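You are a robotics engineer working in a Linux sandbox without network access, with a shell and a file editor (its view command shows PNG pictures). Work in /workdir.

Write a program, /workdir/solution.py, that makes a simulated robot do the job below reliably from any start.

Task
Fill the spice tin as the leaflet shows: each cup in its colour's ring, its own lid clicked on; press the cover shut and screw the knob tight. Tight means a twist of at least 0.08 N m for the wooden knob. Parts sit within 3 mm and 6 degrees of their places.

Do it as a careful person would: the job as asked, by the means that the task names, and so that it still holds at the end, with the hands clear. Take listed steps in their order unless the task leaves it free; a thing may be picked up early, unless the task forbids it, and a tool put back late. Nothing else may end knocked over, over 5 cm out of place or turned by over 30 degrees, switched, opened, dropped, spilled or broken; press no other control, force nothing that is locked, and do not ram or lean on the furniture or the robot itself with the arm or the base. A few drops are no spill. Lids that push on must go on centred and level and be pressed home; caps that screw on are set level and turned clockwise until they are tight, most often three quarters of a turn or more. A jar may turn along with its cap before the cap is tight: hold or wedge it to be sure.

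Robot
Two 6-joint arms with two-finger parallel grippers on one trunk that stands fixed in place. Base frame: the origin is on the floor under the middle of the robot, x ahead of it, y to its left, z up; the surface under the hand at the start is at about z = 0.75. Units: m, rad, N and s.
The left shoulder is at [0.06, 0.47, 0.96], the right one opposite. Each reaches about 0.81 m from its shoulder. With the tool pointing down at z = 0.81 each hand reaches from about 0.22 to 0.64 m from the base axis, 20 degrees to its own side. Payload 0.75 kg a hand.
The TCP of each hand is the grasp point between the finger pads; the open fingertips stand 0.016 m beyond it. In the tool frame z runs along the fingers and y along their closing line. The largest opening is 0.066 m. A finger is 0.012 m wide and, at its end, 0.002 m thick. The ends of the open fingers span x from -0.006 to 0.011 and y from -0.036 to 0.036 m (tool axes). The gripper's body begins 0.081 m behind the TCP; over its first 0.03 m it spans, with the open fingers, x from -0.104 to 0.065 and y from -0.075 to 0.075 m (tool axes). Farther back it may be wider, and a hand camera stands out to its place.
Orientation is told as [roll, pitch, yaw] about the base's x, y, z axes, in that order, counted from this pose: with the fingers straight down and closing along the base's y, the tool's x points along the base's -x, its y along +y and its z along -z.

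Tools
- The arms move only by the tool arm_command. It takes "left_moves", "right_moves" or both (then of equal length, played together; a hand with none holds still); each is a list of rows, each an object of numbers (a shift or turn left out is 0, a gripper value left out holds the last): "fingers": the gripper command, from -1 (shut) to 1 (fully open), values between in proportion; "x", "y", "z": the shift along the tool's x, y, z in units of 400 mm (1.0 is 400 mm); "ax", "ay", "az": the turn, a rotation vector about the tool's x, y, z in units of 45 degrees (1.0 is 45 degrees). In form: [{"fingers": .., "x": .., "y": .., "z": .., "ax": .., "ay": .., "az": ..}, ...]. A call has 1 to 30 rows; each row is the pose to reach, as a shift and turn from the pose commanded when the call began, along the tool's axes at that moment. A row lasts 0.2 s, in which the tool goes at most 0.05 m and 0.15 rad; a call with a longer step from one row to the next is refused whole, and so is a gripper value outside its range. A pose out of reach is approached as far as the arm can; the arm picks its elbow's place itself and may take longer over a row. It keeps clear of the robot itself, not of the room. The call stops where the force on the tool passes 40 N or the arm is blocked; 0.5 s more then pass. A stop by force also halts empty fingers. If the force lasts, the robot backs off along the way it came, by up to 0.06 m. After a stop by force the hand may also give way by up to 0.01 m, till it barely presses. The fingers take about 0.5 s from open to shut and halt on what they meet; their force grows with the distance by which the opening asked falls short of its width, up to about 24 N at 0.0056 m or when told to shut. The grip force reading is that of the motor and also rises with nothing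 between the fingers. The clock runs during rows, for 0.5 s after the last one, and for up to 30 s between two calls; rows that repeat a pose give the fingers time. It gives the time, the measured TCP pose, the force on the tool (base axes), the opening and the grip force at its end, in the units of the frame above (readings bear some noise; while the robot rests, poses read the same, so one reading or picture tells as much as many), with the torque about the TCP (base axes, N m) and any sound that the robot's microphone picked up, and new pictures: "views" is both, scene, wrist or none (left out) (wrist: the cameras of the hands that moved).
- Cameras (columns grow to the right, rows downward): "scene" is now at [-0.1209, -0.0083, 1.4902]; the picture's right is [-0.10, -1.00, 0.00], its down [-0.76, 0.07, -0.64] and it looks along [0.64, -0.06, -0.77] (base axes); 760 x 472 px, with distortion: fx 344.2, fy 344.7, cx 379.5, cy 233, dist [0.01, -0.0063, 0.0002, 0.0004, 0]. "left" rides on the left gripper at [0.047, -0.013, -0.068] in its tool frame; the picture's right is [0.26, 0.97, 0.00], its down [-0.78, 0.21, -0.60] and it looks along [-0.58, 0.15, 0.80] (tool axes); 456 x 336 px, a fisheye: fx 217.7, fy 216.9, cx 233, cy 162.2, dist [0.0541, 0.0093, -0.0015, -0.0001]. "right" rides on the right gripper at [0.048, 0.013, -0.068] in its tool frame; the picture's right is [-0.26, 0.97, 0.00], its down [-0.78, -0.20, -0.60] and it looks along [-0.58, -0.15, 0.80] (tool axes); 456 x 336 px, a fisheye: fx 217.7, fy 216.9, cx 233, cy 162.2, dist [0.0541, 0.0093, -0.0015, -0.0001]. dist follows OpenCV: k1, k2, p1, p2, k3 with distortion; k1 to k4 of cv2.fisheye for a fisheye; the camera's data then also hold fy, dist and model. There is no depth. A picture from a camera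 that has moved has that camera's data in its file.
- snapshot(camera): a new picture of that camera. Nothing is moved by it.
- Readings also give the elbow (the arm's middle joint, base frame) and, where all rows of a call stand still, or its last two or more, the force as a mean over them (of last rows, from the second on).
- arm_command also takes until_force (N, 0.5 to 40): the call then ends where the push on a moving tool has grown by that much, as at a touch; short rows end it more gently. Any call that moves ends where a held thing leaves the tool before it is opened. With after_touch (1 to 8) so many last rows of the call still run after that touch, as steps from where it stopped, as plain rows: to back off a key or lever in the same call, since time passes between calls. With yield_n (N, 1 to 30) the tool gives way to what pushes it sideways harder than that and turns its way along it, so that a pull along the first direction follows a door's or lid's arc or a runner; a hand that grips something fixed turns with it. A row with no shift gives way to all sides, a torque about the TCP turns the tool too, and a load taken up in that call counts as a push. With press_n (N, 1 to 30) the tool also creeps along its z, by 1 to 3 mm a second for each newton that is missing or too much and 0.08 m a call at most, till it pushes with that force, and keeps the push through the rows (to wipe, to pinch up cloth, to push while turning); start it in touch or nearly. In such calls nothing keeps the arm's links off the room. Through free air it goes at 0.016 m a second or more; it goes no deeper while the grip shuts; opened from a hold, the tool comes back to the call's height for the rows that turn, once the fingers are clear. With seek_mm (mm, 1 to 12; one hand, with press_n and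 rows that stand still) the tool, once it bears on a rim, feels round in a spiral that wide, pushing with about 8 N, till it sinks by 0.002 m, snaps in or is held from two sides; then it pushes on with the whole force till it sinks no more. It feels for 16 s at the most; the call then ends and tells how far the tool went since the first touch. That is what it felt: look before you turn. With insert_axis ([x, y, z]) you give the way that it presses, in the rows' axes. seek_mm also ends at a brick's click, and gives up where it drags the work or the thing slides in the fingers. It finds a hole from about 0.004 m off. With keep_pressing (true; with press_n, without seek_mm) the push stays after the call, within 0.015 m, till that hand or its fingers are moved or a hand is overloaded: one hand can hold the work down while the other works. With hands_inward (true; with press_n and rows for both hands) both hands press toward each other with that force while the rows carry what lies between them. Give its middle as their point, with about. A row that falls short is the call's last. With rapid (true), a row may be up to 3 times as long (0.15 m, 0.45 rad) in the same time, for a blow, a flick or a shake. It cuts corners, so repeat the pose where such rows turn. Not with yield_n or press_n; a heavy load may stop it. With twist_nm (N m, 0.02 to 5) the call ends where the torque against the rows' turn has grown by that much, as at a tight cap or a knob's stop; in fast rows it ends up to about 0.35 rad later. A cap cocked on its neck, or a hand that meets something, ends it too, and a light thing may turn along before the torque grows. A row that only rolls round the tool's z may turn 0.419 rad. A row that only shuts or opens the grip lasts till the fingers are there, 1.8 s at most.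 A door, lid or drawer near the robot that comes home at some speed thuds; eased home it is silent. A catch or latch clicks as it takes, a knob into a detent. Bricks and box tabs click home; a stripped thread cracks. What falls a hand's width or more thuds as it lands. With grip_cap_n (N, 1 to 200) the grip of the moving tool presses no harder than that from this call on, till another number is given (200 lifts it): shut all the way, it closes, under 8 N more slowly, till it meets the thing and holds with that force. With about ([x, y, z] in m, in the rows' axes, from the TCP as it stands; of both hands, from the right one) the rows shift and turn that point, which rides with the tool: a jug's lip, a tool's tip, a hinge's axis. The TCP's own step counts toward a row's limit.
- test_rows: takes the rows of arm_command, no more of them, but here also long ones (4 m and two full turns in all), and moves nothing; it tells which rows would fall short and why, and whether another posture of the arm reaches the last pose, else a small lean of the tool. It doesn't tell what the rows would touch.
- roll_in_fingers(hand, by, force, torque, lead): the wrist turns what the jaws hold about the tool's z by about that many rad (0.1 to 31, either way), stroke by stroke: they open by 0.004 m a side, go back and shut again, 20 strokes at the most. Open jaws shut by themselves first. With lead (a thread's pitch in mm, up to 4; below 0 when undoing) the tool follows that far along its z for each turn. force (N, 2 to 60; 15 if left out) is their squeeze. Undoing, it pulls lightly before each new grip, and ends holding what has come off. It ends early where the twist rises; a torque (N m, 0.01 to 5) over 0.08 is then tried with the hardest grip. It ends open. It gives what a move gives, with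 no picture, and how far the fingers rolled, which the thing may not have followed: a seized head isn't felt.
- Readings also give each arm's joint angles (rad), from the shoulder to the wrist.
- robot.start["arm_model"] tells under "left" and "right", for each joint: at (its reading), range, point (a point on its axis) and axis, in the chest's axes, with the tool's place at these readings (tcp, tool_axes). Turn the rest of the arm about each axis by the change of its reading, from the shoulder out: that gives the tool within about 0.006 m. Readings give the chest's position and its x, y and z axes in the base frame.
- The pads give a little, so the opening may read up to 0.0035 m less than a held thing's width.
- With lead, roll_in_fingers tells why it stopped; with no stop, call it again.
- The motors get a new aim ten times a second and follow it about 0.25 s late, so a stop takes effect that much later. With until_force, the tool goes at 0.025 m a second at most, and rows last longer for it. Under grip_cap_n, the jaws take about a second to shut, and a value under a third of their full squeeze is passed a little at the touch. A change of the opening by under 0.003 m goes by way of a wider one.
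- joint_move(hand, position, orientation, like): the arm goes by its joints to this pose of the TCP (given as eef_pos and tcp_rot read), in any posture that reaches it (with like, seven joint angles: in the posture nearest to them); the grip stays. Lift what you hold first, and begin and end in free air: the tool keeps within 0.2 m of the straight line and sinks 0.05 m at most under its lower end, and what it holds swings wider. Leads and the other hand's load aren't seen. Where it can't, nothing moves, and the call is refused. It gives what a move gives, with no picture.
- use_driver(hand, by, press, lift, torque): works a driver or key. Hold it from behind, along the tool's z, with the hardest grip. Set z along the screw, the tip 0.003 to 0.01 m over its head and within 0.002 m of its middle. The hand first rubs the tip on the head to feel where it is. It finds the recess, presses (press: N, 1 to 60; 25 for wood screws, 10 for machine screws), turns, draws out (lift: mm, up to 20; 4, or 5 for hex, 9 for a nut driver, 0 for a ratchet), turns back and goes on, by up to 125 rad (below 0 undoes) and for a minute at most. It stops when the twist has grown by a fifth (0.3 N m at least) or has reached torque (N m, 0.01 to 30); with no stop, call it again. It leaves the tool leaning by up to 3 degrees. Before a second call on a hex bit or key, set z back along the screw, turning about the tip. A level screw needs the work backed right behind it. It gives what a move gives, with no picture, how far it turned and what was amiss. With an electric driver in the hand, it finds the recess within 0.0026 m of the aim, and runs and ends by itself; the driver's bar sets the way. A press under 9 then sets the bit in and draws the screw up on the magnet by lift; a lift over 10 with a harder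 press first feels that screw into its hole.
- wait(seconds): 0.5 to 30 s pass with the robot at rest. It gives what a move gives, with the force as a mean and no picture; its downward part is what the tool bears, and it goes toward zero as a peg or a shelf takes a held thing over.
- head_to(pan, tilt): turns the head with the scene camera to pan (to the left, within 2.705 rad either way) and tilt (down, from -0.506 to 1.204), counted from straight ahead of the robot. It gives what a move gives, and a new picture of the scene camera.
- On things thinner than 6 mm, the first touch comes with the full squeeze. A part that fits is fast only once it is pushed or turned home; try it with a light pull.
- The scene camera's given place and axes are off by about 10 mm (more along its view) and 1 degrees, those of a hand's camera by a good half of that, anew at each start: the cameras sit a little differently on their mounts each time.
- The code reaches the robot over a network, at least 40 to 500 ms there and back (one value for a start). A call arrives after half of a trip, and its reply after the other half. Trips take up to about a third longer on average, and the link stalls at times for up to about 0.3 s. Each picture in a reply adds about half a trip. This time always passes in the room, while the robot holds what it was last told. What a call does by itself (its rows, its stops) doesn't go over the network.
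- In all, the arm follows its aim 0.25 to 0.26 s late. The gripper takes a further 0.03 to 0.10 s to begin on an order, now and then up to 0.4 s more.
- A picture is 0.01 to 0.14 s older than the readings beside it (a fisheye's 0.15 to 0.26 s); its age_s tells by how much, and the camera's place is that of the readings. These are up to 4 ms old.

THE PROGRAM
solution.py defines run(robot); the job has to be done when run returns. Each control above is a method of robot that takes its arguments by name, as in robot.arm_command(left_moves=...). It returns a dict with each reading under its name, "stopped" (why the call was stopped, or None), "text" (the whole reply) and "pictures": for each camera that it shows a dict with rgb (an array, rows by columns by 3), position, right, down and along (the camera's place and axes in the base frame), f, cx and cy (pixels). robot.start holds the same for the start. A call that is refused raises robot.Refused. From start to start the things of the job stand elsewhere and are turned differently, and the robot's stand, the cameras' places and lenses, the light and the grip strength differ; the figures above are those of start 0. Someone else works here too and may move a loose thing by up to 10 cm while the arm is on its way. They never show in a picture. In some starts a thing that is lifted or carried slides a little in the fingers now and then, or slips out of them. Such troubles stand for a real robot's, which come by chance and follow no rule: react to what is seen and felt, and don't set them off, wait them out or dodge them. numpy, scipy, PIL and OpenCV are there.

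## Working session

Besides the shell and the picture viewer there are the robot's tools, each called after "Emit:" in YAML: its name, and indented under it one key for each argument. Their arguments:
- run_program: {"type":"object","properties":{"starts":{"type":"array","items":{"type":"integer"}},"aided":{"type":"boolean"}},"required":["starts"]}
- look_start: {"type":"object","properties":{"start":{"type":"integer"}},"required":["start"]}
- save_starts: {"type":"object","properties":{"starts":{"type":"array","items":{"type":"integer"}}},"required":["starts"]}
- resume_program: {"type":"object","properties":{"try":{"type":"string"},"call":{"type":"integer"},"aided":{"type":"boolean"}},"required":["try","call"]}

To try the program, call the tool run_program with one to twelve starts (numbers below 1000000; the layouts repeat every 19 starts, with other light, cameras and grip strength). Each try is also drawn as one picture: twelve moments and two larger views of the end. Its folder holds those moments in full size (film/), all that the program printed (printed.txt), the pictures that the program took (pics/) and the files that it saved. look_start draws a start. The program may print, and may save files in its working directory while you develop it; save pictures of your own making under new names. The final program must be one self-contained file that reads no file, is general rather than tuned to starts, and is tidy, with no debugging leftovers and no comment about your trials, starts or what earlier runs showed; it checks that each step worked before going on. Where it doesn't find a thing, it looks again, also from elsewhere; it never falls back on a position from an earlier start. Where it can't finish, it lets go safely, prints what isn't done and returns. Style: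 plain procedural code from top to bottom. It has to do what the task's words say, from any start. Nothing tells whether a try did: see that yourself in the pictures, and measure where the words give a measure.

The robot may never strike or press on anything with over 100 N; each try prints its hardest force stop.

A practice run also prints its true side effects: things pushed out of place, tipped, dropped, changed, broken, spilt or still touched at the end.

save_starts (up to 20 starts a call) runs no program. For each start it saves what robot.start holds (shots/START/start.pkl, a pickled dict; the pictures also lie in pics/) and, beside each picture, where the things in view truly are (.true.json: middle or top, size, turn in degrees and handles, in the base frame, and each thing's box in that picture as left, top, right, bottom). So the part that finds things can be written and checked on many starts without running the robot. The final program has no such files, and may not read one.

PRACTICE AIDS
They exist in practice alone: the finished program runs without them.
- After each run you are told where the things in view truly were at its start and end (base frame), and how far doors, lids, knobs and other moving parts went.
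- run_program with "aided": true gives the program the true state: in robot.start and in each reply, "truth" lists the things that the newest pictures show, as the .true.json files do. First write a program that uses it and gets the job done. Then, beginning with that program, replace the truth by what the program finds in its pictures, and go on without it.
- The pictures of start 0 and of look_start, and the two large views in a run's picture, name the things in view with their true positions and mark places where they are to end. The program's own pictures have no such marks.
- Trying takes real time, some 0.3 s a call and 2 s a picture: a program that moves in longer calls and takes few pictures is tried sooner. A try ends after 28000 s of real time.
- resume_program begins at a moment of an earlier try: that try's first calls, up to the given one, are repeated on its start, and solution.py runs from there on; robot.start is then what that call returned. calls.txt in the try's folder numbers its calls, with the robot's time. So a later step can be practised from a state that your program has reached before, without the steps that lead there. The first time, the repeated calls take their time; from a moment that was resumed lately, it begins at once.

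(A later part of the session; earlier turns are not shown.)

```bash
cd /workdir && ls -la . src dev runs && wc -l src/*.py && cat src/00_head.py src/10_geom.py
```

```text
.:
total 88
drwxr-xr-x  8 agent agent  4096 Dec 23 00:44 .
drwxr-xr-x 22 root  root   4096 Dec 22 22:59 ..
drwxr-xr-x  2 agent agent  4096 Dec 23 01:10 dev
-rw-r--r--  1 agent agent   364 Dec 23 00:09 mont.py
drwxr-xr-x  2 agent agent  4096 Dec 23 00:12 pics
drwxr-xr-x 36 agent agent  4096 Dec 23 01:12 runs
drwxr-xr-x 21 agent agent  4096 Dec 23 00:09 shots
-rw-r--r--  1 agent agent   528 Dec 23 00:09 show.py
-rw-r--r--  1 agent agent   676 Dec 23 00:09 show2.py
-rw-r--r--  1 agent agent 44249 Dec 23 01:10 solution.py
drwxr-xr-x  2 agent agent  4096 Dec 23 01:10 src
drwxr-xr-x  3 agent agent  4096 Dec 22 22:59 start0

dev:
total 108336
drwxr-xr-x 2 agent agent     4096 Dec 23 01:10 .
drwxr-xr-x 8 agent agent     4096 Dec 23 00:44 ..
-rw-r--r-- 1 agent agent 17576589 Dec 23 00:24 ba1.pkl
-rw-r--r-- 1 agent agent     1810 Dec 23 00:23 ba1.py
-rw-r--r-- 1 agent agent     2133 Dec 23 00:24 ba2.py
-rw-r--r-- 1 agent agent      189 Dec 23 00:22 base.py
-rwxr-xr-x 1 agent agent      222 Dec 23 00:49 build.sh
-rw-r--r-- 1 agent agent 93176216 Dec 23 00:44 cal0.pkl
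-rw-r--r-- 1 agent agent     1859 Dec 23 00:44 cal0.py
-rw-r--r-- 1 agent agent     2464 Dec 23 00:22 cam.py
-rw-r--r-- 1 agent agent     1692 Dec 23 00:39 col.py
-rw-r--r-- 1 agent agent     1584 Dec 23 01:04 col2.py
-rw-r--r-- 1 agent agent      834 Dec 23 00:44 core.py
-rw-r--r-- 1 agent agent     1286 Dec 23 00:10 e1.py
-rw-r--r-- 1 agent agent     1557 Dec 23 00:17 e2.py
-rw-r--r-- 1 agent agent     1421 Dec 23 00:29 e3.py
-rw-r--r-- 1 agent agent     1109 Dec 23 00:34 e4.py
-rw-r--r-- 1 agent agent      384 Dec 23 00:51 e5.py
-rw-r--r-- 1 agent agent     1683 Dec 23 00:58 e6.py
-rw-r--r-- 1 agent agent      280 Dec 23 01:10 e7.py
-rw-r--r-- 1 agent agent     2073 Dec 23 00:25 fing.py
-rw-r--r-- 1 agent agent     3803 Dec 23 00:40 fing2.py
-rw-r--r-- 1 agent agent     2315 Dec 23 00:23 fit.py
-rw-r--r-- 1 agent agent     1625 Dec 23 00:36 fr.py
-rw-r--r-- 1 agent agent      594 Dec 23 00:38 fr2.py
-rw-r--r-- 1 agent agent     1168 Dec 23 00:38 fr3.py
-rw-r--r-- 1 agent agent     2097 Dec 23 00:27 geo.py
-rw-r--r-- 1 agent agent     1166 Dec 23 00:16 k1.py
-rw-r--r-- 1 agent agent     1600 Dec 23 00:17 kin.py
-rw-r--r-- 1 agent agent      804 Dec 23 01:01 lag.py
-rw-r--r-- 1 agent agent     1790 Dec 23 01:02 lag2.py
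-rw-r--r-- 1 agent agent     1669 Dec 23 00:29 lib0.py
-rw-r--r-- 1 agent agent     1819 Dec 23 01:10 logger.py
-rw-r--r-- 1 agent agent     1284 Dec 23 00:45 m1.py
-rw-r--r-- 1 agent agent      347 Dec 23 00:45 m2.py
-rw-r--r-- 1 agent agent     3466 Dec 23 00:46 m3.py
-rw-r--r-- 1 agent agent     1270 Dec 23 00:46 m4.py
-rw-r--r-- 1 agent agent     1232 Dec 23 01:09 pl.py
-rw-r--r-- 1 agent agent      771 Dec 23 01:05 sp1.py
-rw-r--r-- 1 agent agent      295 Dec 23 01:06 sp2.py
-rw-r--r-- 1 agent agent     1195 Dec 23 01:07 sp3.py
-rw-r--r-- 1 agent agent      843 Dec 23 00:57 sv.py
-rw-r--r-- 1 agent agent      312 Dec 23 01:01 v1.py
-rw-r--r-- 1 agent agent      606 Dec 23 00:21 view.py
-rw-r--r-- 1 agent agent      801 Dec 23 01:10 vp.py

runs:
total 144
drwxr-xr-x 36 agent agent 4096 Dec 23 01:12 .
drwxr-xr-x  8 agent agent 4096 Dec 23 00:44 ..
drwxr-xr-x  4 agent agent 4096 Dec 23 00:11 002_start0
drwxr-xr-x  4 agent agent 4096 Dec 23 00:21 003_start0
drwxr-xr-x  4 agent agent 4096 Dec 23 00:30 004_start0
drwxr-xr-x  4 agent agent 4096 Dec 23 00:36 005_start0
drwxr-xr-x  4 agent agent 4096 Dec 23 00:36 005_start1
drwxr-xr-x  4 agent agent 4096 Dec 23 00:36 005_start2
drwxr-xr-x  4 agent agent 4096 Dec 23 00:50 006_start0
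drwxr-xr-x  4 agent agent 4096 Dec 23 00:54 007_start0
drwxr-xr-x  4 agent agent 4096 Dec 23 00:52 007_start1
drwxr-xr-x  4 agent agent 4096 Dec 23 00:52 007_start10
drwxr-xr-x  4 agent agent 4096 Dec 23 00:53 007_start11
drwxr-xr-x  4 agent agent 4096 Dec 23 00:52 007_start2
drwxr-xr-x  4 agent agent 4096 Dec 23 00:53 007_start3
drwxr-xr-x  4 agent agent 4096 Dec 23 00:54 007_start4
drwxr-xr-x  4 agent agent 4096 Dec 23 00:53 007_start5
drwxr-xr-x  4 agent agent 4096 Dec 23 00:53 007_start6
drwxr-xr-x  4 agent agent 4096 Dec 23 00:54 007_start7
drwxr-xr-x  4 agent agent 4096 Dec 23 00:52 007_start8
drwxr-xr-x  4 agent agent 4096 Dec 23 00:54 007_start9
drwxr-xr-x  4 agent agent 4096 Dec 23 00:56 008_start12
drwxr-xr-x  4 agent agent 4096 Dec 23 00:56 008_start13
drwxr-xr-x  4 agent agent 4096 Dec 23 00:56 008_start14
drwxr-xr-x  4 agent agent 4096 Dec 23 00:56 008_start15
drwxr-xr-x  4 agent agent 4096 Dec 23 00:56 008_start16
drwxr-xr-x  4 agent agent 4096 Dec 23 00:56 008_start17
drwxr-xr-x  4 agent agent 4096 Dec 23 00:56 008_start18
drwxr-xr-x  4 agent agent 4096 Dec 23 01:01 009_start12
drwxr-xr-x  4 agent agent 4096 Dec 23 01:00 009_start15
drwxr-xr-x  4 agent agent 4096 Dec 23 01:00 009_start6
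drwxr-xr-x  4 agent agent 4096 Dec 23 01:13 010_start22
drwxr-xr-x  4 agent agent 4096 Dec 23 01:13 010_start24
drwxr-xr-x  4 agent agent 4096 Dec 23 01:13 010_start31
drwxr-xr-x  4 agent agent 4096 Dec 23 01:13 010_start33
drwxr-xr-x  4 agent agent 4096 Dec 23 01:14 010_start34

src:
total 60
drwxr-xr-x 2 agent agent  4096 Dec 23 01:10 .
drwxr-xr-x 8 agent agent  4096 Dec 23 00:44 ..
-rw-r--r-- 1 agent agent  3036 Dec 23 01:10 00_head.py
-rw-r--r-- 1 agent agent  4032 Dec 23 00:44 10_geom.py
-rw-r--r-- 1 agent agent 15651 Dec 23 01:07 20_vision.py
-rw-r--r-- 1 agent agent  5301 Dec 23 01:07 25_things.py
-rw-r--r-- 1 agent agent  2043 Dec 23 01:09 28_tin.py
-rw-r--r-- 1 agent agent  4622 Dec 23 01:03 30_motion.py
-rw-r--r-- 1 agent agent  3675 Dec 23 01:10 35_plan.py
-rw-r--r-- 1 agent agent  3790 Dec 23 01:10 40_survey.py
   52 src/00_head.py
  111 src/10_geom.py
  301 src/20_vision.py
  105 src/25_things.py
   41 src/28_tin.py
  104 src/30_motion.py
   76 src/35_plan.py
   85 src/40_survey.py
  875 total
"""Fills the tea spice tin as its leaflet shows: pestle and spoon, cups, lids, cover, knob."""
import cv2
import numpy as np
from scipy.ndimage import gaussian_filter1d
from scipy.spatial.transform import Rotation

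# The robot (m, rad).
HANDS = ('left', 'right')
UP = np.array([0.0, 0.0, 1.0])
FINGERS_DOWN = np.diag([-1.0, 1.0, -1.0])
SHOULDER = {'left': np.array([0.06, 0.47, 0.96]), 'right': np.array([0.06, -0.47, 0.96])}
UPPER_ARM, FOREARM, HAND_LENGTH = np.array([0.05955, 0.0, 0.3]), 0.3, 0.2
REACH = 0.6
PLATFORM_EDGE, PLATFORM_TOP = 0.176, 0.833
OPEN = 0.066
FINGERTIP = np.array([0.003, 0.0, 0.0157])
# A finger's cross-sections: z, x of its back and front, y of its inner and outer side beyond half the opening.
FINGER = np.array([[0.0157, -0.0012, 0.0078, 0.0, 0.0025], [-0.033, -0.0185, 0.0195, 0.004, 0.0235],
                   [-0.046, -0.023, 0.0245, 0.005, 0.029], [-0.052, -0.025, 0.032, 0.006, 0.031],
                   [-0.066, -0.029, 0.035, 0.006, 0.035]])
# The straight edges by which a hand's camera sees a finger: start, end, outward direction, points.
FINGER_EDGES = (([0.0065, 0.00019, 0.01575], [-0.0008, 0.00011, 0.0154], [0, 0, 1], 6),
                ([-0.00216, 0.00052, 0.0125], [-0.02252, 0.00602, -0.045], [-1, 0, 0], 20),
                ([0.00922, 0.00403, 0.013], [0.01714, 0.01945, -0.025], [0, 1, 0.3], 20))
EDGE_NOISE = 0.6

# The kit. Heights in the tin count from the top of its ring plate; a loose part's from its foot.
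COLOURS = ('black', 'yellow', 'brown', 'red', 'green', 'blue', 'orange')
# How the parts look beside a mat of (200, 200, 200).
PAINT = {'red': (165, 45, 43), 'orange': (200, 119, 58), 'yellow': (198, 172, 60), 'brown': (120, 86, 65),
         'green': (73, 143, 88), 'blue': (58, 94, 163), 'black': (54, 54, 55), 'brass': (145, 110, 42),
         'wooden': (58, 45, 40), 'steel': (130, 130, 130)}
RING_BEARING = {'red': 90, 'yellow': 30, 'brown': -30, 'green': -90, 'orange': -150, 'blue': 150}
RING_PITCH, RING_RADIUS = 0.064, 0.0309
TIN_INNER, TIN_OUTER, RIM_Z, MAT_Z = 0.099, 0.102, 0.046, -0.021
PLATE_HEIGHT, TABLE_Z = 0.779, -0.031
PROFILE = {'cup': [(24, 0), (24, 42)], 'lid': [(27, 0), (27, 12)],
           'pestle': [(7, 0), (7, 18), (5.5, 45), (7, 50.5), (7, 54.5), (3.6, 58)], 'spoon': [(3.5, 0), (3.5, 30)],
           'cover': [(105, 0), (105, 11.7), (13, 11.7), (13, 22), (11.5, 23.5), (2.5, 23.5), (2.5, 31.5)],
           'knob': [(9.5, 0), (9.5, 12), (14.6, 15), (14.8, 24), (11, 28)]}
CREASES = {'cup': [1], 'lid': [1], 'pestle': [], 'spoon': [], 'cover': [1, 2, 3], 'knob': [3, 4]}
SIZE = {'cup': (0.024, 0.042), 'lid': (0.027, 0.012), 'pestle': (0.007, 0.058), 'spoon': (0.0095, 0.057),
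        'cover': (0.105, 0.012), 'knob': (0.015, 0.028)}
BOWL_MIDDLE, BOWL_SIZE = np.array([0, 0, 0.043]), np.array([0.0093, 0, 0.0135])
PARTS = ([('brass', 'spoon'), ('brass', 'pestle')] + [(colour, kind) for kind in ('cup', 'lid') for colour in COLOURS]
         + [('steel', 'cover'), ('wooden', 'knob')])

state = {}


class Unfinished(Exception):
    pass


# ---------------------------------------------------------------- poses and the arm's kinematics

def turn(vector):
    return cv2.Rodrigues(np.asarray(vector, float))[0]


def about(axis, angle):
    c, s = np.cos(angle), np.sin(angle)
    return np.array({'y': [[c, 0, s], [0, 1, 0], [-s, 0, c]], 'z': [[c, -s, 0], [s, c, 0], [0, 0, 1]]}[axis])


def pose(place=(0, 0, 0), axes=np.eye(3)):
    result = np.eye(4)
    result[:3, :3], result[:3, 3] = axes, place
    return result


def nudge(start, change):
    """The pose shifted by change[:3] and turned about its own origin by change[3:], in base axes."""
    return pose(start[:3, 3] + change[:3], turn(change[3:]) @ start[:3, :3])


def change_between(start, end):
    return np.r_[end[:3, 3] - start[:3, 3], Rotation.from_matrix(end[:3, :3] @ start[:3, :3].T).as_rotvec()]


def raised(start, height):
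    return pose(start[:3, 3] + height * UP, start[:3, :3])


def carried(frame, points):
    return points @ frame[:3, :3].T + frame[:3, 3]


def unit(vectors):
    return vectors / (np.linalg.norm(vectors, axis=-1, keepdims=True) + 1e-12)


def tilt_of(frame):
    return np.arccos(min(1, frame[2, 2]))


def tool_axes(yaw, lean=0.0):
    """Fingers down, the camera looking toward yaw, the fingertips swung that way by lean."""
    return about('z', yaw) @ about('y', -lean) @ FINGERS_DOWN


def forward(hand, q):
    upper = about('z', q[0]) @ about('y', q[1])
    lower = upper @ about('y', q[2])
    axes = lower @ about('z', q[3]) @ about('y', q[4]) @ about('z', q[5])
    return pose(SHOULDER[hand] + upper @ UPPER_ARM + FOREARM * lower[:, 2] + HAND_LENGTH * axes[:, 2], axes)


def inverse(hand, tool):
    wrist = tool[:3, 3] - HAND_LENGTH * tool[:3, 2] - SHOULDER[hand]
    upper, kink = np.linalg.norm(UPPER_ARM), np.arctan2(UPPER_ARM[0], UPPER_ARM[2])
    bend = np.arccos(np.clip((wrist @ wrist - upper ** 2 - FOREARM ** 2) / (2 * upper * FOREARM), -1, 1))
    waist = np.arctan2(wrist[1], wrist[0])
    shoulder = (np.arctan2(np.hypot(*wrist[:2]), wrist[2]) - kink
                - np.arctan2(FOREARM * np.sin(bend), upper + FOREARM * np.cos(bend)))
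    rest = (about('z', waist) @ about('y', shoulder + bend + kink)).T @ tool[:3, :3]
    return np.array([waist, shoulder, bend + kink, np.arctan2(rest[1, 2], rest[0, 2]),
                     np.arccos(np.clip(rest[2, 2], -1, 1)), np.arctan2(rest[2, 1], -rest[2, 0])])


def slopes(function, at, step=1e-5):
    """How the pose function(at) changes with each of its numbers."""
    start = function(at)
    return np.column_stack([change_between(start, function(at + step * e)) / step for e in np.eye(len(at))])


# ---------------------------------------------------------------- calibration
# state['calib'] holds, for each arm, six joint offsets and six errors of the camera's mount, then the tin's x, y, z, yaw.

def offsets(hand, calib=None):
    first = 12 * HANDS.index(hand)
    return (state['calib'] if calib is None else calib)[first:first + 12]


def read_joints(hand):
    reading = state['reading']
    axes = Rotation.from_euler('xyz', reading[hand + '_tcp_rot']).as_matrix() @ FINGERS_DOWN
    return inverse(hand, pose(reading[hand + '_eef_pos'], axes))


def tool_pose(hand):
    return forward(hand, read_joints(hand) + offsets(hand)[:6])


def mount_pose(hand, calib=None):
    return nudge(state['mount'][hand], offsets(hand, calib)[6:])


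def camera_pose(hand, q, calib=None):
    return forward(hand, q + offsets(hand, calib)[:6]) @ mount_pose(hand, calib)


def tin_pose(calib=None):
    x, y, z, yaw = (state['calib'] if calib is None else calib)[24:]
    return pose([x, y, z], about('z', yaw))


def learn(slope, prior, change, posterior):
    """Kalman step: a fit with this prior spread has moved a pose that depends on the calibration by slope."""
    gain = state['spread'] @ slope.T @ np.linalg.inv(prior)
    state['calib'] = state['calib'] + gain @ change
    spread = state['spread'] + gain @ (posterior - prior) @ gain.T
    state['spread'] = (spread + spread.T) / 2
```

```bash
cd /workdir && cat src/20_vision.py src/25_things.py src/28_tin.py
```

```text
# ---------------------------------------------------------------- cameras

def make_view(picture, frame, hand=None, q=None, gap=None):
    return dict(image=picture['rgb'].astype(np.float32), frame=frame, hand=hand, q=q, gap=gap, dist=picture['dist'],
                focal=np.array([picture['f'], picture['fy']]), middle=np.array([picture['cx'], picture['cy']]),
                fisheye=picture['model'] == 'fisheye')


def given_frame(picture):
    axes = np.column_stack([picture['right'], picture['down'], picture['along']])
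    return pose(picture['position'], Rotation.from_matrix(axes).as_matrix())


def project(view, points):
    local, k = (points - view['frame'][:3, 3]) @ view['frame'][:3, :3], view['dist']
    if view['fisheye']:
        across = np.hypot(local[..., 0], local[..., 1]) + 1e-12
        angle = np.minimum(np.arctan2(across, local[..., 2]), 1.5)
        a2 = angle ** 2
        flat = local[..., :2] * (angle * (1 + a2 * (k[0] + a2 * (k[1] + a2 * (k[2] + a2 * k[3])))) / across)[..., None]
    else:
        x, y = np.moveaxis(local[..., :2] / np.maximum(local[..., 2:], 1e-3), -1, 0)
        r2 = np.minimum(x * x + y * y, 3)
        grow = 1 + r2 * (k[0] + r2 * (k[1] + r2 * k[4]))
        flat = np.stack([x * grow + 2 * k[2] * x * y + k[3] * (r2 + 2 * x * x),
                         y * grow + 2 * k[3] * x * y + k[2] * (r2 + 2 * y * y)], -1)
    return flat * view['focal'] + view['middle']


def sample(image, pixels):
    flat = pixels.reshape(-1, 2).astype(np.float32)
    padded = np.concatenate([flat, np.zeros((2000 - len(flat) % 2000, 2), np.float32)]).reshape(-1, 2000, 2)
    values = cv2.remap(image, padded, None, cv2.INTER_LINEAR).reshape((-1,) + image.shape[2:])
    return values[:len(flat)].reshape(pixels.shape[:-1] + image.shape[2:])


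def finger_slices(gap, count):
    """The corners of each finger's cross-sections, in the tool frame: finger, slice, corner, xyz."""
    z = np.linspace(FINGER[0, 0], FINGER[-1, 0], count)
    back, front, inner, outer = (np.interp(-z, -FINGER[:, 0], FINGER[:, i]) for i in range(1, 5))
    one = np.stack([np.stack([x, gap / 2 + y, z], -1)
                    for x, y in ((back, inner), (front, inner), (front, outer), (back, outer))], 1)
    return np.stack([one, one * [1, -1, 1]])


def clear_pixels(view):
    """1 where the picture shows the room, 0 at its border and behind the hand's own fingers."""
    if 'clear' not in view:
        height, width = view['image'].shape[:2]
        clear = np.zeros((height, width), np.uint8)
        if view['fisheye']:
            cv2.circle(clear, (width // 2, height // 2), width // 2 + 8, 1, -1)
            own = dict(view, frame=mount_pose(view['hand']))
            for finger in project(own, finger_slices(view['gap'], 24)).round().astype(np.int32):
                for near, far in zip(finger, finger[1:]):
                    cv2.fillConvexPoly(clear, cv2.convexHull(np.vstack([near, far])), 0)
        else:
            clear[:] = 1
        view['clear'] = cv2.erode(clear, np.ones((7, 7)), borderValue=0).astype(np.float32)
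    return view['clear']


# ---------------------------------------------------------------- outlines of things
# An outline has a row for each point: place, direction of the edge, direction away from the thing, the thing's tint.

def tint_of(colour):
    """The way in RGB in which a thing of this colour differs from its surroundings."""
    if colour in ('black', 'wooden'):
        return -unit(np.ones(3))
    return unit(PAINT[colour] - np.mean(PAINT[colour])) if colour else np.zeros(3)


def spokes(count):
    angles = (np.arange(count) + 0.5) * 2 * np.pi / count
    return np.stack([np.cos(angles), np.sin(angles), 0 * angles], -1)


def outline_rows(points, along, outward, colour=None):
    return np.hstack(np.broadcast_arrays(points, along, outward, tint_of(colour)))


def circle(radius, z, colour=None, centre=(0, 0, 0), count=None):
    out = spokes(count or int(np.clip(radius * 2400, 20, 150)))
    return outline_rows(centre + radius * out + z * UP, np.cross(UP, out), out, colour)


def flanks(bottom, top, eye, colour=None, count=8):
    """The two lines that bound a cone between the circles bottom and top, each given as (radius, z)."""
    (r0, z0), (r1, z1) = bottom, top
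    cosine = (r0 + (r1 - r0) * (eye[2] - z0) / (z1 - z0)) / (np.hypot(*eye[:2]) + 1e-9)
    rows = [np.zeros((0, 12))]
    for side in (-1, 1) if abs(cosine) < 0.95 else ():
        out = about('z', np.arctan2(eye[1], eye[0]) + side * np.arccos(cosine))[:, 0]
        start, along = r0 * out + z0 * UP, (r1 - r0) * out + (z1 - z0) * UP
        rows.append(outline_rows(start + (np.arange(count)[:, None] + 0.5) / count * along, unit(along), out, colour))
    return np.vstack(rows)


def lathe(profile, eye, colour=None, creases=()):
    """The outline of a turned body with this profile of (radius, z) from its foot up, and the creases named."""
    profile = np.array(profile)
    faces = unit(np.diff(np.vstack([profile[:1] * [0, 1], profile, profile[-1:] * [0, 1]]), axis=0)[:, ::-1] * [1, -1])
    parts = [flanks(a, b, eye, colour, int(np.clip(600 * (b[1] - a[1]), 2, 10)))
             for a, b in zip(profile, profile[1:]) if b[1] > a[1]]
    for i, (radius, z) in enumerate(profile):
        rows = circle(radius, z, colour)
        normals = [rows[:, 6:9] * face[0] + UP * face[1] for face in faces[i:i + 2]]
        lower, upper = (((eye - rows[:, :3]) * normal).sum(1) > 0 for normal in normals)
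        rows[:, 6:9] = sum(normals)
        rows[lower & upper, 9:] = 0
        parts.append(rows[(lower != upper) | lower & (i in creases)])
    rows = np.vstack(parts)
    rays = rows[:, None, :3] + np.geomspace(0.0005, 0.04, 20)[:, None] * unit(eye - rows[:, :3])[:, None]
    body = np.interp(rays[..., 2], profile[:, 1], profile[:, 0], 0, 0)
    return rows[(np.hypot(rays[..., 0], rays[..., 1]) > body - 0.0002).all(1)]


def blocked(points, eye, frame, radius, z0, z1):
    """Which points does a cylinder hide from the eye?"""
    back = np.linalg.inv(frame)
    points, eye = carried(back, points), carried(back, eye)
    ray = eye - points
    ends = (np.array([[z0], [z1]]) - points[:, 2]) / (ray[:, 2] + 1e-12)
    first, last = np.maximum(ends.min(0), 0), np.minimum(ends.max(0), 1)
    nearest = np.clip(-(points * ray)[:, :2].sum(1) / ((ray[:, :2] ** 2).sum(1) + 1e-12), first, last)
    return (first < last) & (np.linalg.norm(points[:, :2] + nearest[:, None] * ray[:, :2], axis=1) < radius)


def behind_tin_wall(points, eye, tin):
    back = np.linalg.inv(tin)
    points, eye = carried(back, points), carried(back, eye)
    at_rim = points + (eye - points) * ((RIM_Z - points[:, 2]) / (eye[2] - points[:, 2]))[:, None]
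    inside = np.hypot(*points[:, :2].T) < TIN_INNER + 0.001
    return (points[:, 2] < RIM_Z - 0.002) & np.where(inside, np.hypot(*at_rim[:, :2].T) > TIN_INNER - 0.001,
                                                      blocked(points, eye, np.eye(4), TIN_OUTER, -1, RIM_Z))


def visible_outline(view, shape, frame, hidden):
    eye = view['frame'][:3, 3]
    rows = shape(carried(np.linalg.inv(frame), eye))
    points = carried(frame, rows[:, :3])
    return rows[(sample(clear_pixels(view), project(view, points)) > 0.99) & ~hidden(points, eye)]


def drawn(view, rows, frame):
    """The outline's pixels, and there its outward normals in the picture."""
    points = carried(frame, rows[:, :3])
    pixels = project(view, points)
    along, outward = (project(view, points + 1e-4 * rows[:, i:i + 3] @ frame[:3, :3].T) - pixels for i in (3, 6))
    normals = unit(along[:, ::-1] * [1, -1])
    return pixels, normals * np.where((normals * outward).sum(1) < 0, -1, 1)[:, None]


# ---------------------------------------------------------------- fitting outlines to a picture

def edge_worth(gradient, tints):
    """From 0 to 1: how much a colour gradient across the outline looks like the thing's edge."""
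    size = np.linalg.norm(gradient, axis=-1)
    agreement = -(gradient * tints).sum(-1) / (size + 1)
    return size / (size + 10) * np.where(tints.any(-1), np.clip(0.6 + 2 * agreement, 0.15, 1), 0.8)


def find_edges(view, pixels, normals, tints, reach):
    """For each outline point, how far along its normal the likeliest edge lies, and that edge's worth."""
    steps = np.arange(-reach - 2.5, reach + 2.6, 0.5)
    line = pixels[:, None] + steps[None, :, None] * normals[:, None]
    sideways = (normals[:, ::-1] * [1, -1])[:, None]
    profile = sum(sample(view['image'], line + k * sideways) for k in (-1, 0, 1)) / 3
    gradient = 2 * gaussian_filter1d(profile, 1.2, axis=1, order=1)
    size = np.linalg.norm(gradient, axis=-1)
    before, after = np.roll(size, 1, 1), np.roll(size, -1, 1)
    worth = edge_worth(gradient, tints[:, None]) * (size >= before) * (size > after) * (np.abs(steps) <= reach)
    best = np.arange(len(pixels)), (worth ** 2 * np.exp(-(steps / reach) ** 2)).argmax(1)
    fraction = 0.5 * (before[best] - after[best]) / np.minimum(before[best] - 2 * size[best] + after[best], -1e-6)
    return steps[best[1]] + 0.5 * np.clip(fraction, -1, 1), worth[best]


def fit_outline(view, shape, expected, prior, hidden, start=None, reaches=(4, 3, 2, 1.5)):
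    """The pose near the expected one in which the outline lies on the picture's edges.

    Returns it with its covariance, the share of the outline that lies on an edge, and the number of such points."""
    weight = np.linalg.inv(prior)
    change = np.zeros(6) if start is None else change_between(expected, start)
    for reach in reaches:
        frame = nudge(expected, change)
        rows = visible_outline(view, shape, frame, hidden)
        if len(rows) < 6:
            return expected, prior, 0.0, 0
        pixels, normals = drawn(view, rows, frame)
        distance, worth = find_edges(view, pixels, normals, rows[:, 9:], reach)
        slope = np.column_stack([((project(view, carried(nudge(frame, 1e-5 * e), rows[:, :3])) - pixels)
                                  * normals).sum(1) / 1e-5 for e in np.eye(6)])
        step = np.zeros(6)
        for softness in np.linspace(0.6, 0.25, 6) * reach:
            trust = worth ** 2 / (1 + ((distance - slope @ step) / softness) ** 2) ** 2 / EDGE_NOISE ** 2
            information = slope.T @ (slope * trust[:, None]) + weight
            step = np.linalg.solve(information, slope.T @ (trust * distance) - weight @ change)
        change = change + step
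    on_edge = (np.abs(distance - slope @ step) < 0.8) & (worth > 0.2)
    return nudge(expected, change), np.linalg.inv(information), on_edge.mean(), int(on_edge.sum())


def outline_scores(view, rows, frame, shifts, blur, like=None):
    """For each shift, how well the outline lies on edges and, given a likeness picture, round its own colour."""
    if blur not in view:
        smooth = cv2.GaussianBlur(view['image'], (0, 0), blur) * (0.5 + blur) / 8
        view[blur] = cv2.Sobel(smooth, -1, 1, 0), cv2.Sobel(smooth, -1, 0, 1)
    rows = rows[::1 + len(rows) // 90]
    normals = drawn(view, rows, frame)[1]
    pixels = project(view, carried(frame, rows[:, :3]) + shifts[:, None])
    gradient = sample(view[blur][0], pixels) * normals[:, :1] + sample(view[blur][1], pixels) * normals[:, 1:]
    clear = sample(clear_pixels(view), pixels)
    worth = edge_worth(gradient, rows[:, 9:])
    if like is not None:
        inside, outside = (sample(like, pixels + side * (1 + blur) * normals) for side in (-1, 1))
        worth *= np.where(rows[:, 9:].any(1), np.sqrt(inside) * (1 - 0.6 * outside), np.sqrt(inside.mean(1))[:, None])
    return (worth * clear).sum(1) / (0.8 * clear.sum(1) + 0.2 * len(rows))


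def search_outline(view, shape, frames, shifts, hidden, blur, like=None):
    """Of these poses, each tried with all these shifts, the one whose outline fits best."""
    best = (-np.inf, frames[0])
    for frame in frames:
        rows = visible_outline(view, shape, frame, hidden)
        if len(rows) >= 6:
            score = outline_scores(view, rows, frame, shifts, blur, like)
            if score.max() > best[0]:
                best = (score.max(), pose(frame[:3, 3] + shifts[score.argmax()], frame[:3, :3]))
    return best[1]


def grid(*reaches, step):
    """Shifts along x, y and z, each out to its reach either way."""
    ticks = [np.arange(-round(reach / step), round(reach / step) + 1) * step for reach in reaches]
    return np.stack(np.meshgrid(*ticks, indexing='ij'), -1).reshape(-1, 3)


def nothing_hidden(points, eye):
    return np.zeros(len(points), bool)


def finger_outline(gap):
    rows = []
    for side in (np.array([1, 1, 1]), np.array([1, -1, 1])):
        for start, end, outward, count in FINGER_EDGES:
            points = np.linspace(start, end, count) + [0, gap / 2, 0]
            rows.append(outline_rows(points * side, unit(np.subtract(end, start) * side), outward * side, 'black'))
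    return np.vstack(rows)


def calibrate_on_fingers(view, search):
    """Learn where the camera sits on its hand from where it sees the open fingers."""
    hand, rows = view['hand'], finger_outline(view['gap'])
    own = dict(view, frame=mount_pose(hand), clear=np.ones(view['image'].shape[:2], np.float32))
    slope = slopes(lambda calib: own['frame'] @ np.linalg.inv(mount_pose(hand, calib)), state['calib'])
    prior = slope @ state['spread'] @ slope.T + np.diag([0.0002] * 3 + [0.003] * 3) ** 2
    start = None
    if search:
        shifts = grid(0.0105, 0.0105, 0.015, step=0.0015)
        start = search_outline(own, lambda eye: rows, [np.eye(4)], shifts, nothing_hidden, 1.2)
    seen, posterior, share, _ = fit_outline(own, lambda eye: rows, np.eye(4), prior, nothing_hidden, start)
    if share > 0.55:
        learn(slope, prior, change_between(np.eye(4), seen), posterior)
        view['frame'] = camera_pose(hand, view['q'])
        view.pop('clear', None)
    return share > 0.55


def ring_centre(colour):
    return np.zeros(3) if colour == 'black' else RING_PITCH * about('z', np.radians(RING_BEARING[colour]))[:, 0]


def rings_outline(eye):
    return np.vstack([circle(RING_RADIUS, 0, colour, ring_centre(colour), 60) for colour in COLOURS])


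def search_rings(view, tin, reach, yaws):
    """The tin's pose within reach of this one in which its rings lie best on bands of their colours."""
    step, margin = 0.002, 0.1
    ticks = np.arange(-round((reach + margin) / step), round((reach + margin) / step) + 1) * step
    plane = np.stack(np.meshgrid(ticks, ticks, [0], indexing='ij'), -1)[:, :, 0]
    top = sample(view['image'], project(view, plane + tin[:3, 3]))
    chroma = top - top.mean(-1, keepdims=True)
    strength = np.linalg.norm(chroma, axis=-1)
    likeness = {colour: (np.clip(chroma @ tint_of(colour) / (strength + 1), 0, 1) ** 12
                         * np.minimum(strength / 45, 1)).astype(np.float32) for colour in RING_BEARING}
    border, best = round(reach / step), (-np.inf, tin)
    patch = plane[border:len(plane) - border, border:len(plane) - border]
    for yaw in yaws:
        score = 0
        for colour, like in likeness.items():
            radius = np.linalg.norm(patch - about('z', yaw) @ ring_centre(colour), axis=-1)
            band, hole = np.exp(-((radius - 0.0285) / 0.003) ** 2), radius < 0.022
            kernel = (band / band.sum() - hole / hole.sum()).astype(np.float32)
            score = score + np.sqrt(np.maximum(cv2.matchTemplate(like, kernel, cv2.TM_CCORR), 0))
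        if score.max() > best[0]:
            shift = (np.array(np.unravel_index(score.argmax(), score.shape)) - border) * step
            best = (score.max(), pose(tin[:3, 3] + [*shift, 0], about('z', yaw)))
    return best[1]


# ---------------------------------------------------------------- finding things

def shape_of(part, in_hand=False):
    """The part's outline as a function of the eye's place in its frame."""
    colour, kind = part

    def outline(eye):
        rows = lathe(np.array(PROFILE[kind]) / 1000, eye, colour, CREASES[kind])
        if kind == 'spoon':
            out, along = spokes(36)[:, [0, 2, 1]], np.cross(UP, spokes(36))[:, [0, 2, 1]]
            bowl = outline_rows(BOWL_MIDDLE + out * BOWL_SIZE, unit(along * BOWL_SIZE), out, colour)
            rows = np.vstack([rows[rows[:, 2] < 0.028], bowl[bowl[:, 2] > 0.032]])
        return rows[rows[:, 2] > 0.02] if colour == 'brass' and not in_hand else rows
    return outline


def likeness(view, part):
    """From 0 to 1, how much each pixel has the part's colour."""
    colour, kind = part
    if colour == 'steel':
        return np.ones(view['image'].shape[:2], np.float32)
    seen, paint = np.log((view['image'] + 8) / view['white']), np.log(np.add(PAINT[colour], 8) / 200)
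    chroma, wanted = seen[..., ::2] - seen[..., 1:2], paint[::2] - paint[1]
    strength = np.linalg.norm(wanted)
    along, across = chroma @ unit(wanted) - 0.9 * strength, chroma @ (unit(wanted)[::-1] * [1, -1])
    shade = seen.max(-1) - paint.max() + (0.45 if kind == 'cup' else 0)
    return np.exp(-0.5 * ((along / (0.08 + 0.3 * strength)) ** 2 + (across / (0.08 + 0.07 * strength)) ** 2
                          + (shade / 0.4) ** 2)).astype(np.float32)


def paint_out(view, points):
    hull = cv2.convexHull(project(view, points).round().astype(np.int32))
    cv2.fillConvexPoly(clear_pixels(view), hull, 0)


def corners_of(frame, radius, z0, z1):
    return carried(frame, np.vstack([radius * spokes(24) + z * UP for z in (z0, z1)]))


def upright(part, place):
    """The part standing at this place as the kit is laid out: the spoon's bowl broad across the tin's y."""
    return pose(place, tin_pose()[:3, :3] @ about('z', -np.pi / 2 if part[1] == 'spoon' else 0))


def table_places(step):
    """The places on the table, at the mat's height, that neither the tin nor the leaflet takes."""
    local = grid(0.27, 0.6, 0, step=step) + [0.02, -0.02, MAT_Z]
    places = carried(tin_pose(), local)
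    return places[(np.hypot(*local[:, :2].T) > TIN_OUTER + 0.005) & (leaflet_distance(local) > 0.005)
                  & (places[:, 0] > PLATFORM_EDGE - 0.02)]


def leaflet_distance(local):
    """From points in the tin's frame to the leaflet that leans back behind the mat."""
    x, y, z = np.moveaxis(local, -1, 0)
    return np.max([0.94 * (0.165 - x) + 0.34 * (z - TABLE_Z), np.abs(y - 0.15) - 0.22, z - 0.26], axis=0)


def apart_from(places, part, others):
    """Which places leave this part clear of the others, given as {part: pose}."""
    free = np.hypot(*(places - tin_pose()[:3, 3])[:, :2].T) > TIN_OUTER + SIZE[part[1]][0] - 0.008
    for other, frame in others.items():
        if other != part:
            free &= np.hypot(*(places - frame[:3, 3])[:, :2].T) > SIZE[part[1]][0] + SIZE[other[1]][0] - 0.012
    return free


def place_scores(view, part, places):
    """How well the picture shows the part standing at each of these places."""
    like, scores, (radius, height) = likeness(view, part), np.zeros(len(places)), SIZE[part[1]]
    body = np.vstack([0.6 * radius * spokes(5) + z * height * UP for z in (0.5, 0.8)])
    pixels = project(view, places[:, None] + body)
    likely = np.flatnonzero((sample(like, pixels) * sample(clear_pixels(view), pixels)).mean(1) > 0.12)
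    cells = np.unique((places[likely] / (0.2 * np.linalg.norm(view['frame'][:3, 3] - tin_pose()[:3, 3]))).round(),
                      axis=0, return_inverse=True)[1].ravel()
    for cell in np.unique(cells):
        chosen = likely[cells == cell]
        frame = upright(part, places[chosen].mean(0))
        rows = shape_of(part)(carried(np.linalg.inv(frame), view['frame'][:3, 3]))
        scores[chosen] = outline_scores(view, rows, frame, places[chosen] - frame[:3, 3],
                                        1.0 if view['fisheye'] else 0.6, like)
    return scores


def spot_things(view, wanted, known):
    """Where the picture shows the wanted parts, given as {part: places to try}; the plainest is taken first."""
    view = dict(view, clear=clear_pixels(view).copy())
    paint_out(view, corners_of(tin_pose(), TIN_OUTER + 0.002, MAT_Z, RIM_Z))
    for y in np.arange(-0.8, 0.8, 0.05):
        paint_out(view, grid(0.03, 0.03, 0, step=0.03) + [PLATFORM_EDGE - 0.025, y, PLATFORM_TOP])
    for part, frame in known.items():
        paint_out(view, corners_of(frame, SIZE[part[1]][0], 0, SIZE[part[1]][1]))
    first = {part: place_scores(view, part, places) for part, places in wanted.items()}
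    found = {}
    for part in sorted(wanted, key=lambda part: -first[part].max(initial=0)):
        places = wanted[part][first[part] > 0.1]
        places = places[apart_from(places, part, {**known, **found})]
        scores = place_scores(view, part, places)
        state.setdefault('scores', {})[part] = scores.max(initial=0)
        if scores.max(initial=0) > 0.15:
            found[part] = upright(part, places[scores.argmax()])
            paint_out(view, corners_of(found[part], SIZE[part[1]][0], 0, SIZE[part[1]][1]))
    return found


def where(part):
    return tin_pose() @ state['placed'][part] if part in state['placed'] else state['loose'].get(part)


def known_things(but=None):
    return {part: where(part) for part in PARTS if part != but and where(part) is not None}


def hidden_by(things):
    """The test for points that the tin's wall, the robot's platform or one of these things hides."""
    def hidden(points, eye):
        at_platform = points + (eye - points) * ((PLATFORM_TOP - points[:, 2]) / (eye[2] - points[:, 2]))[:, None]
        result = behind_tin_wall(points, eye, tin_pose()) | (at_platform[:, 0] < PLATFORM_EDGE + 0.003)
        for (_, kind), frame in things.items():
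            result |= blocked(points, eye, frame, SIZE[kind][0] + 0.001, 0, SIZE[kind][1] + 0.001)
        return result
    return hidden


def mat_colour(view):
    points = carried(tin_pose(), np.vstack([radius * spokes(60) + MAT_Z * UP for radius in (0.13, 0.15)]))
    pixels = project(view, points[~behind_tin_wall(points, view['frame'][:3, 3], tin_pose())])
    return np.percentile(sample(view['image'], pixels)[sample(clear_pixels(view), pixels) > 0.99], 70, axis=0)


def calibrate_on_tin(view, things, search=False):
    """Learn from the tin's rings in a hand's picture, and set the picture's camera as they tell."""
    hand, tin = view['hand'], tin_pose()
    slope = slopes(lambda calib: view['frame'] @ np.linalg.inv(camera_pose(hand, view['q'], calib)) @ tin_pose(calib),
                   state['calib'])
    prior = slope @ state['spread'] @ slope.T + np.diag([0.0006] * 3 + [0.002] * 3) ** 2
    start = search_rings(view, tin, 0.05, np.radians([-6, -3, 0, 3, 6])) if search else None
    seen, posterior, share, count = fit_outline(view, rings_outline, tin, prior, hidden_by(things), start)
    state['fit'] = (share, count, change_between(tin, seen))
    if share < 0.6 or count < 25:
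        return False
    learn(slope, prior, change_between(tin, seen), posterior)
    view['frame'] = tin_pose() @ np.linalg.inv(seen) @ view['frame']
    return True
```

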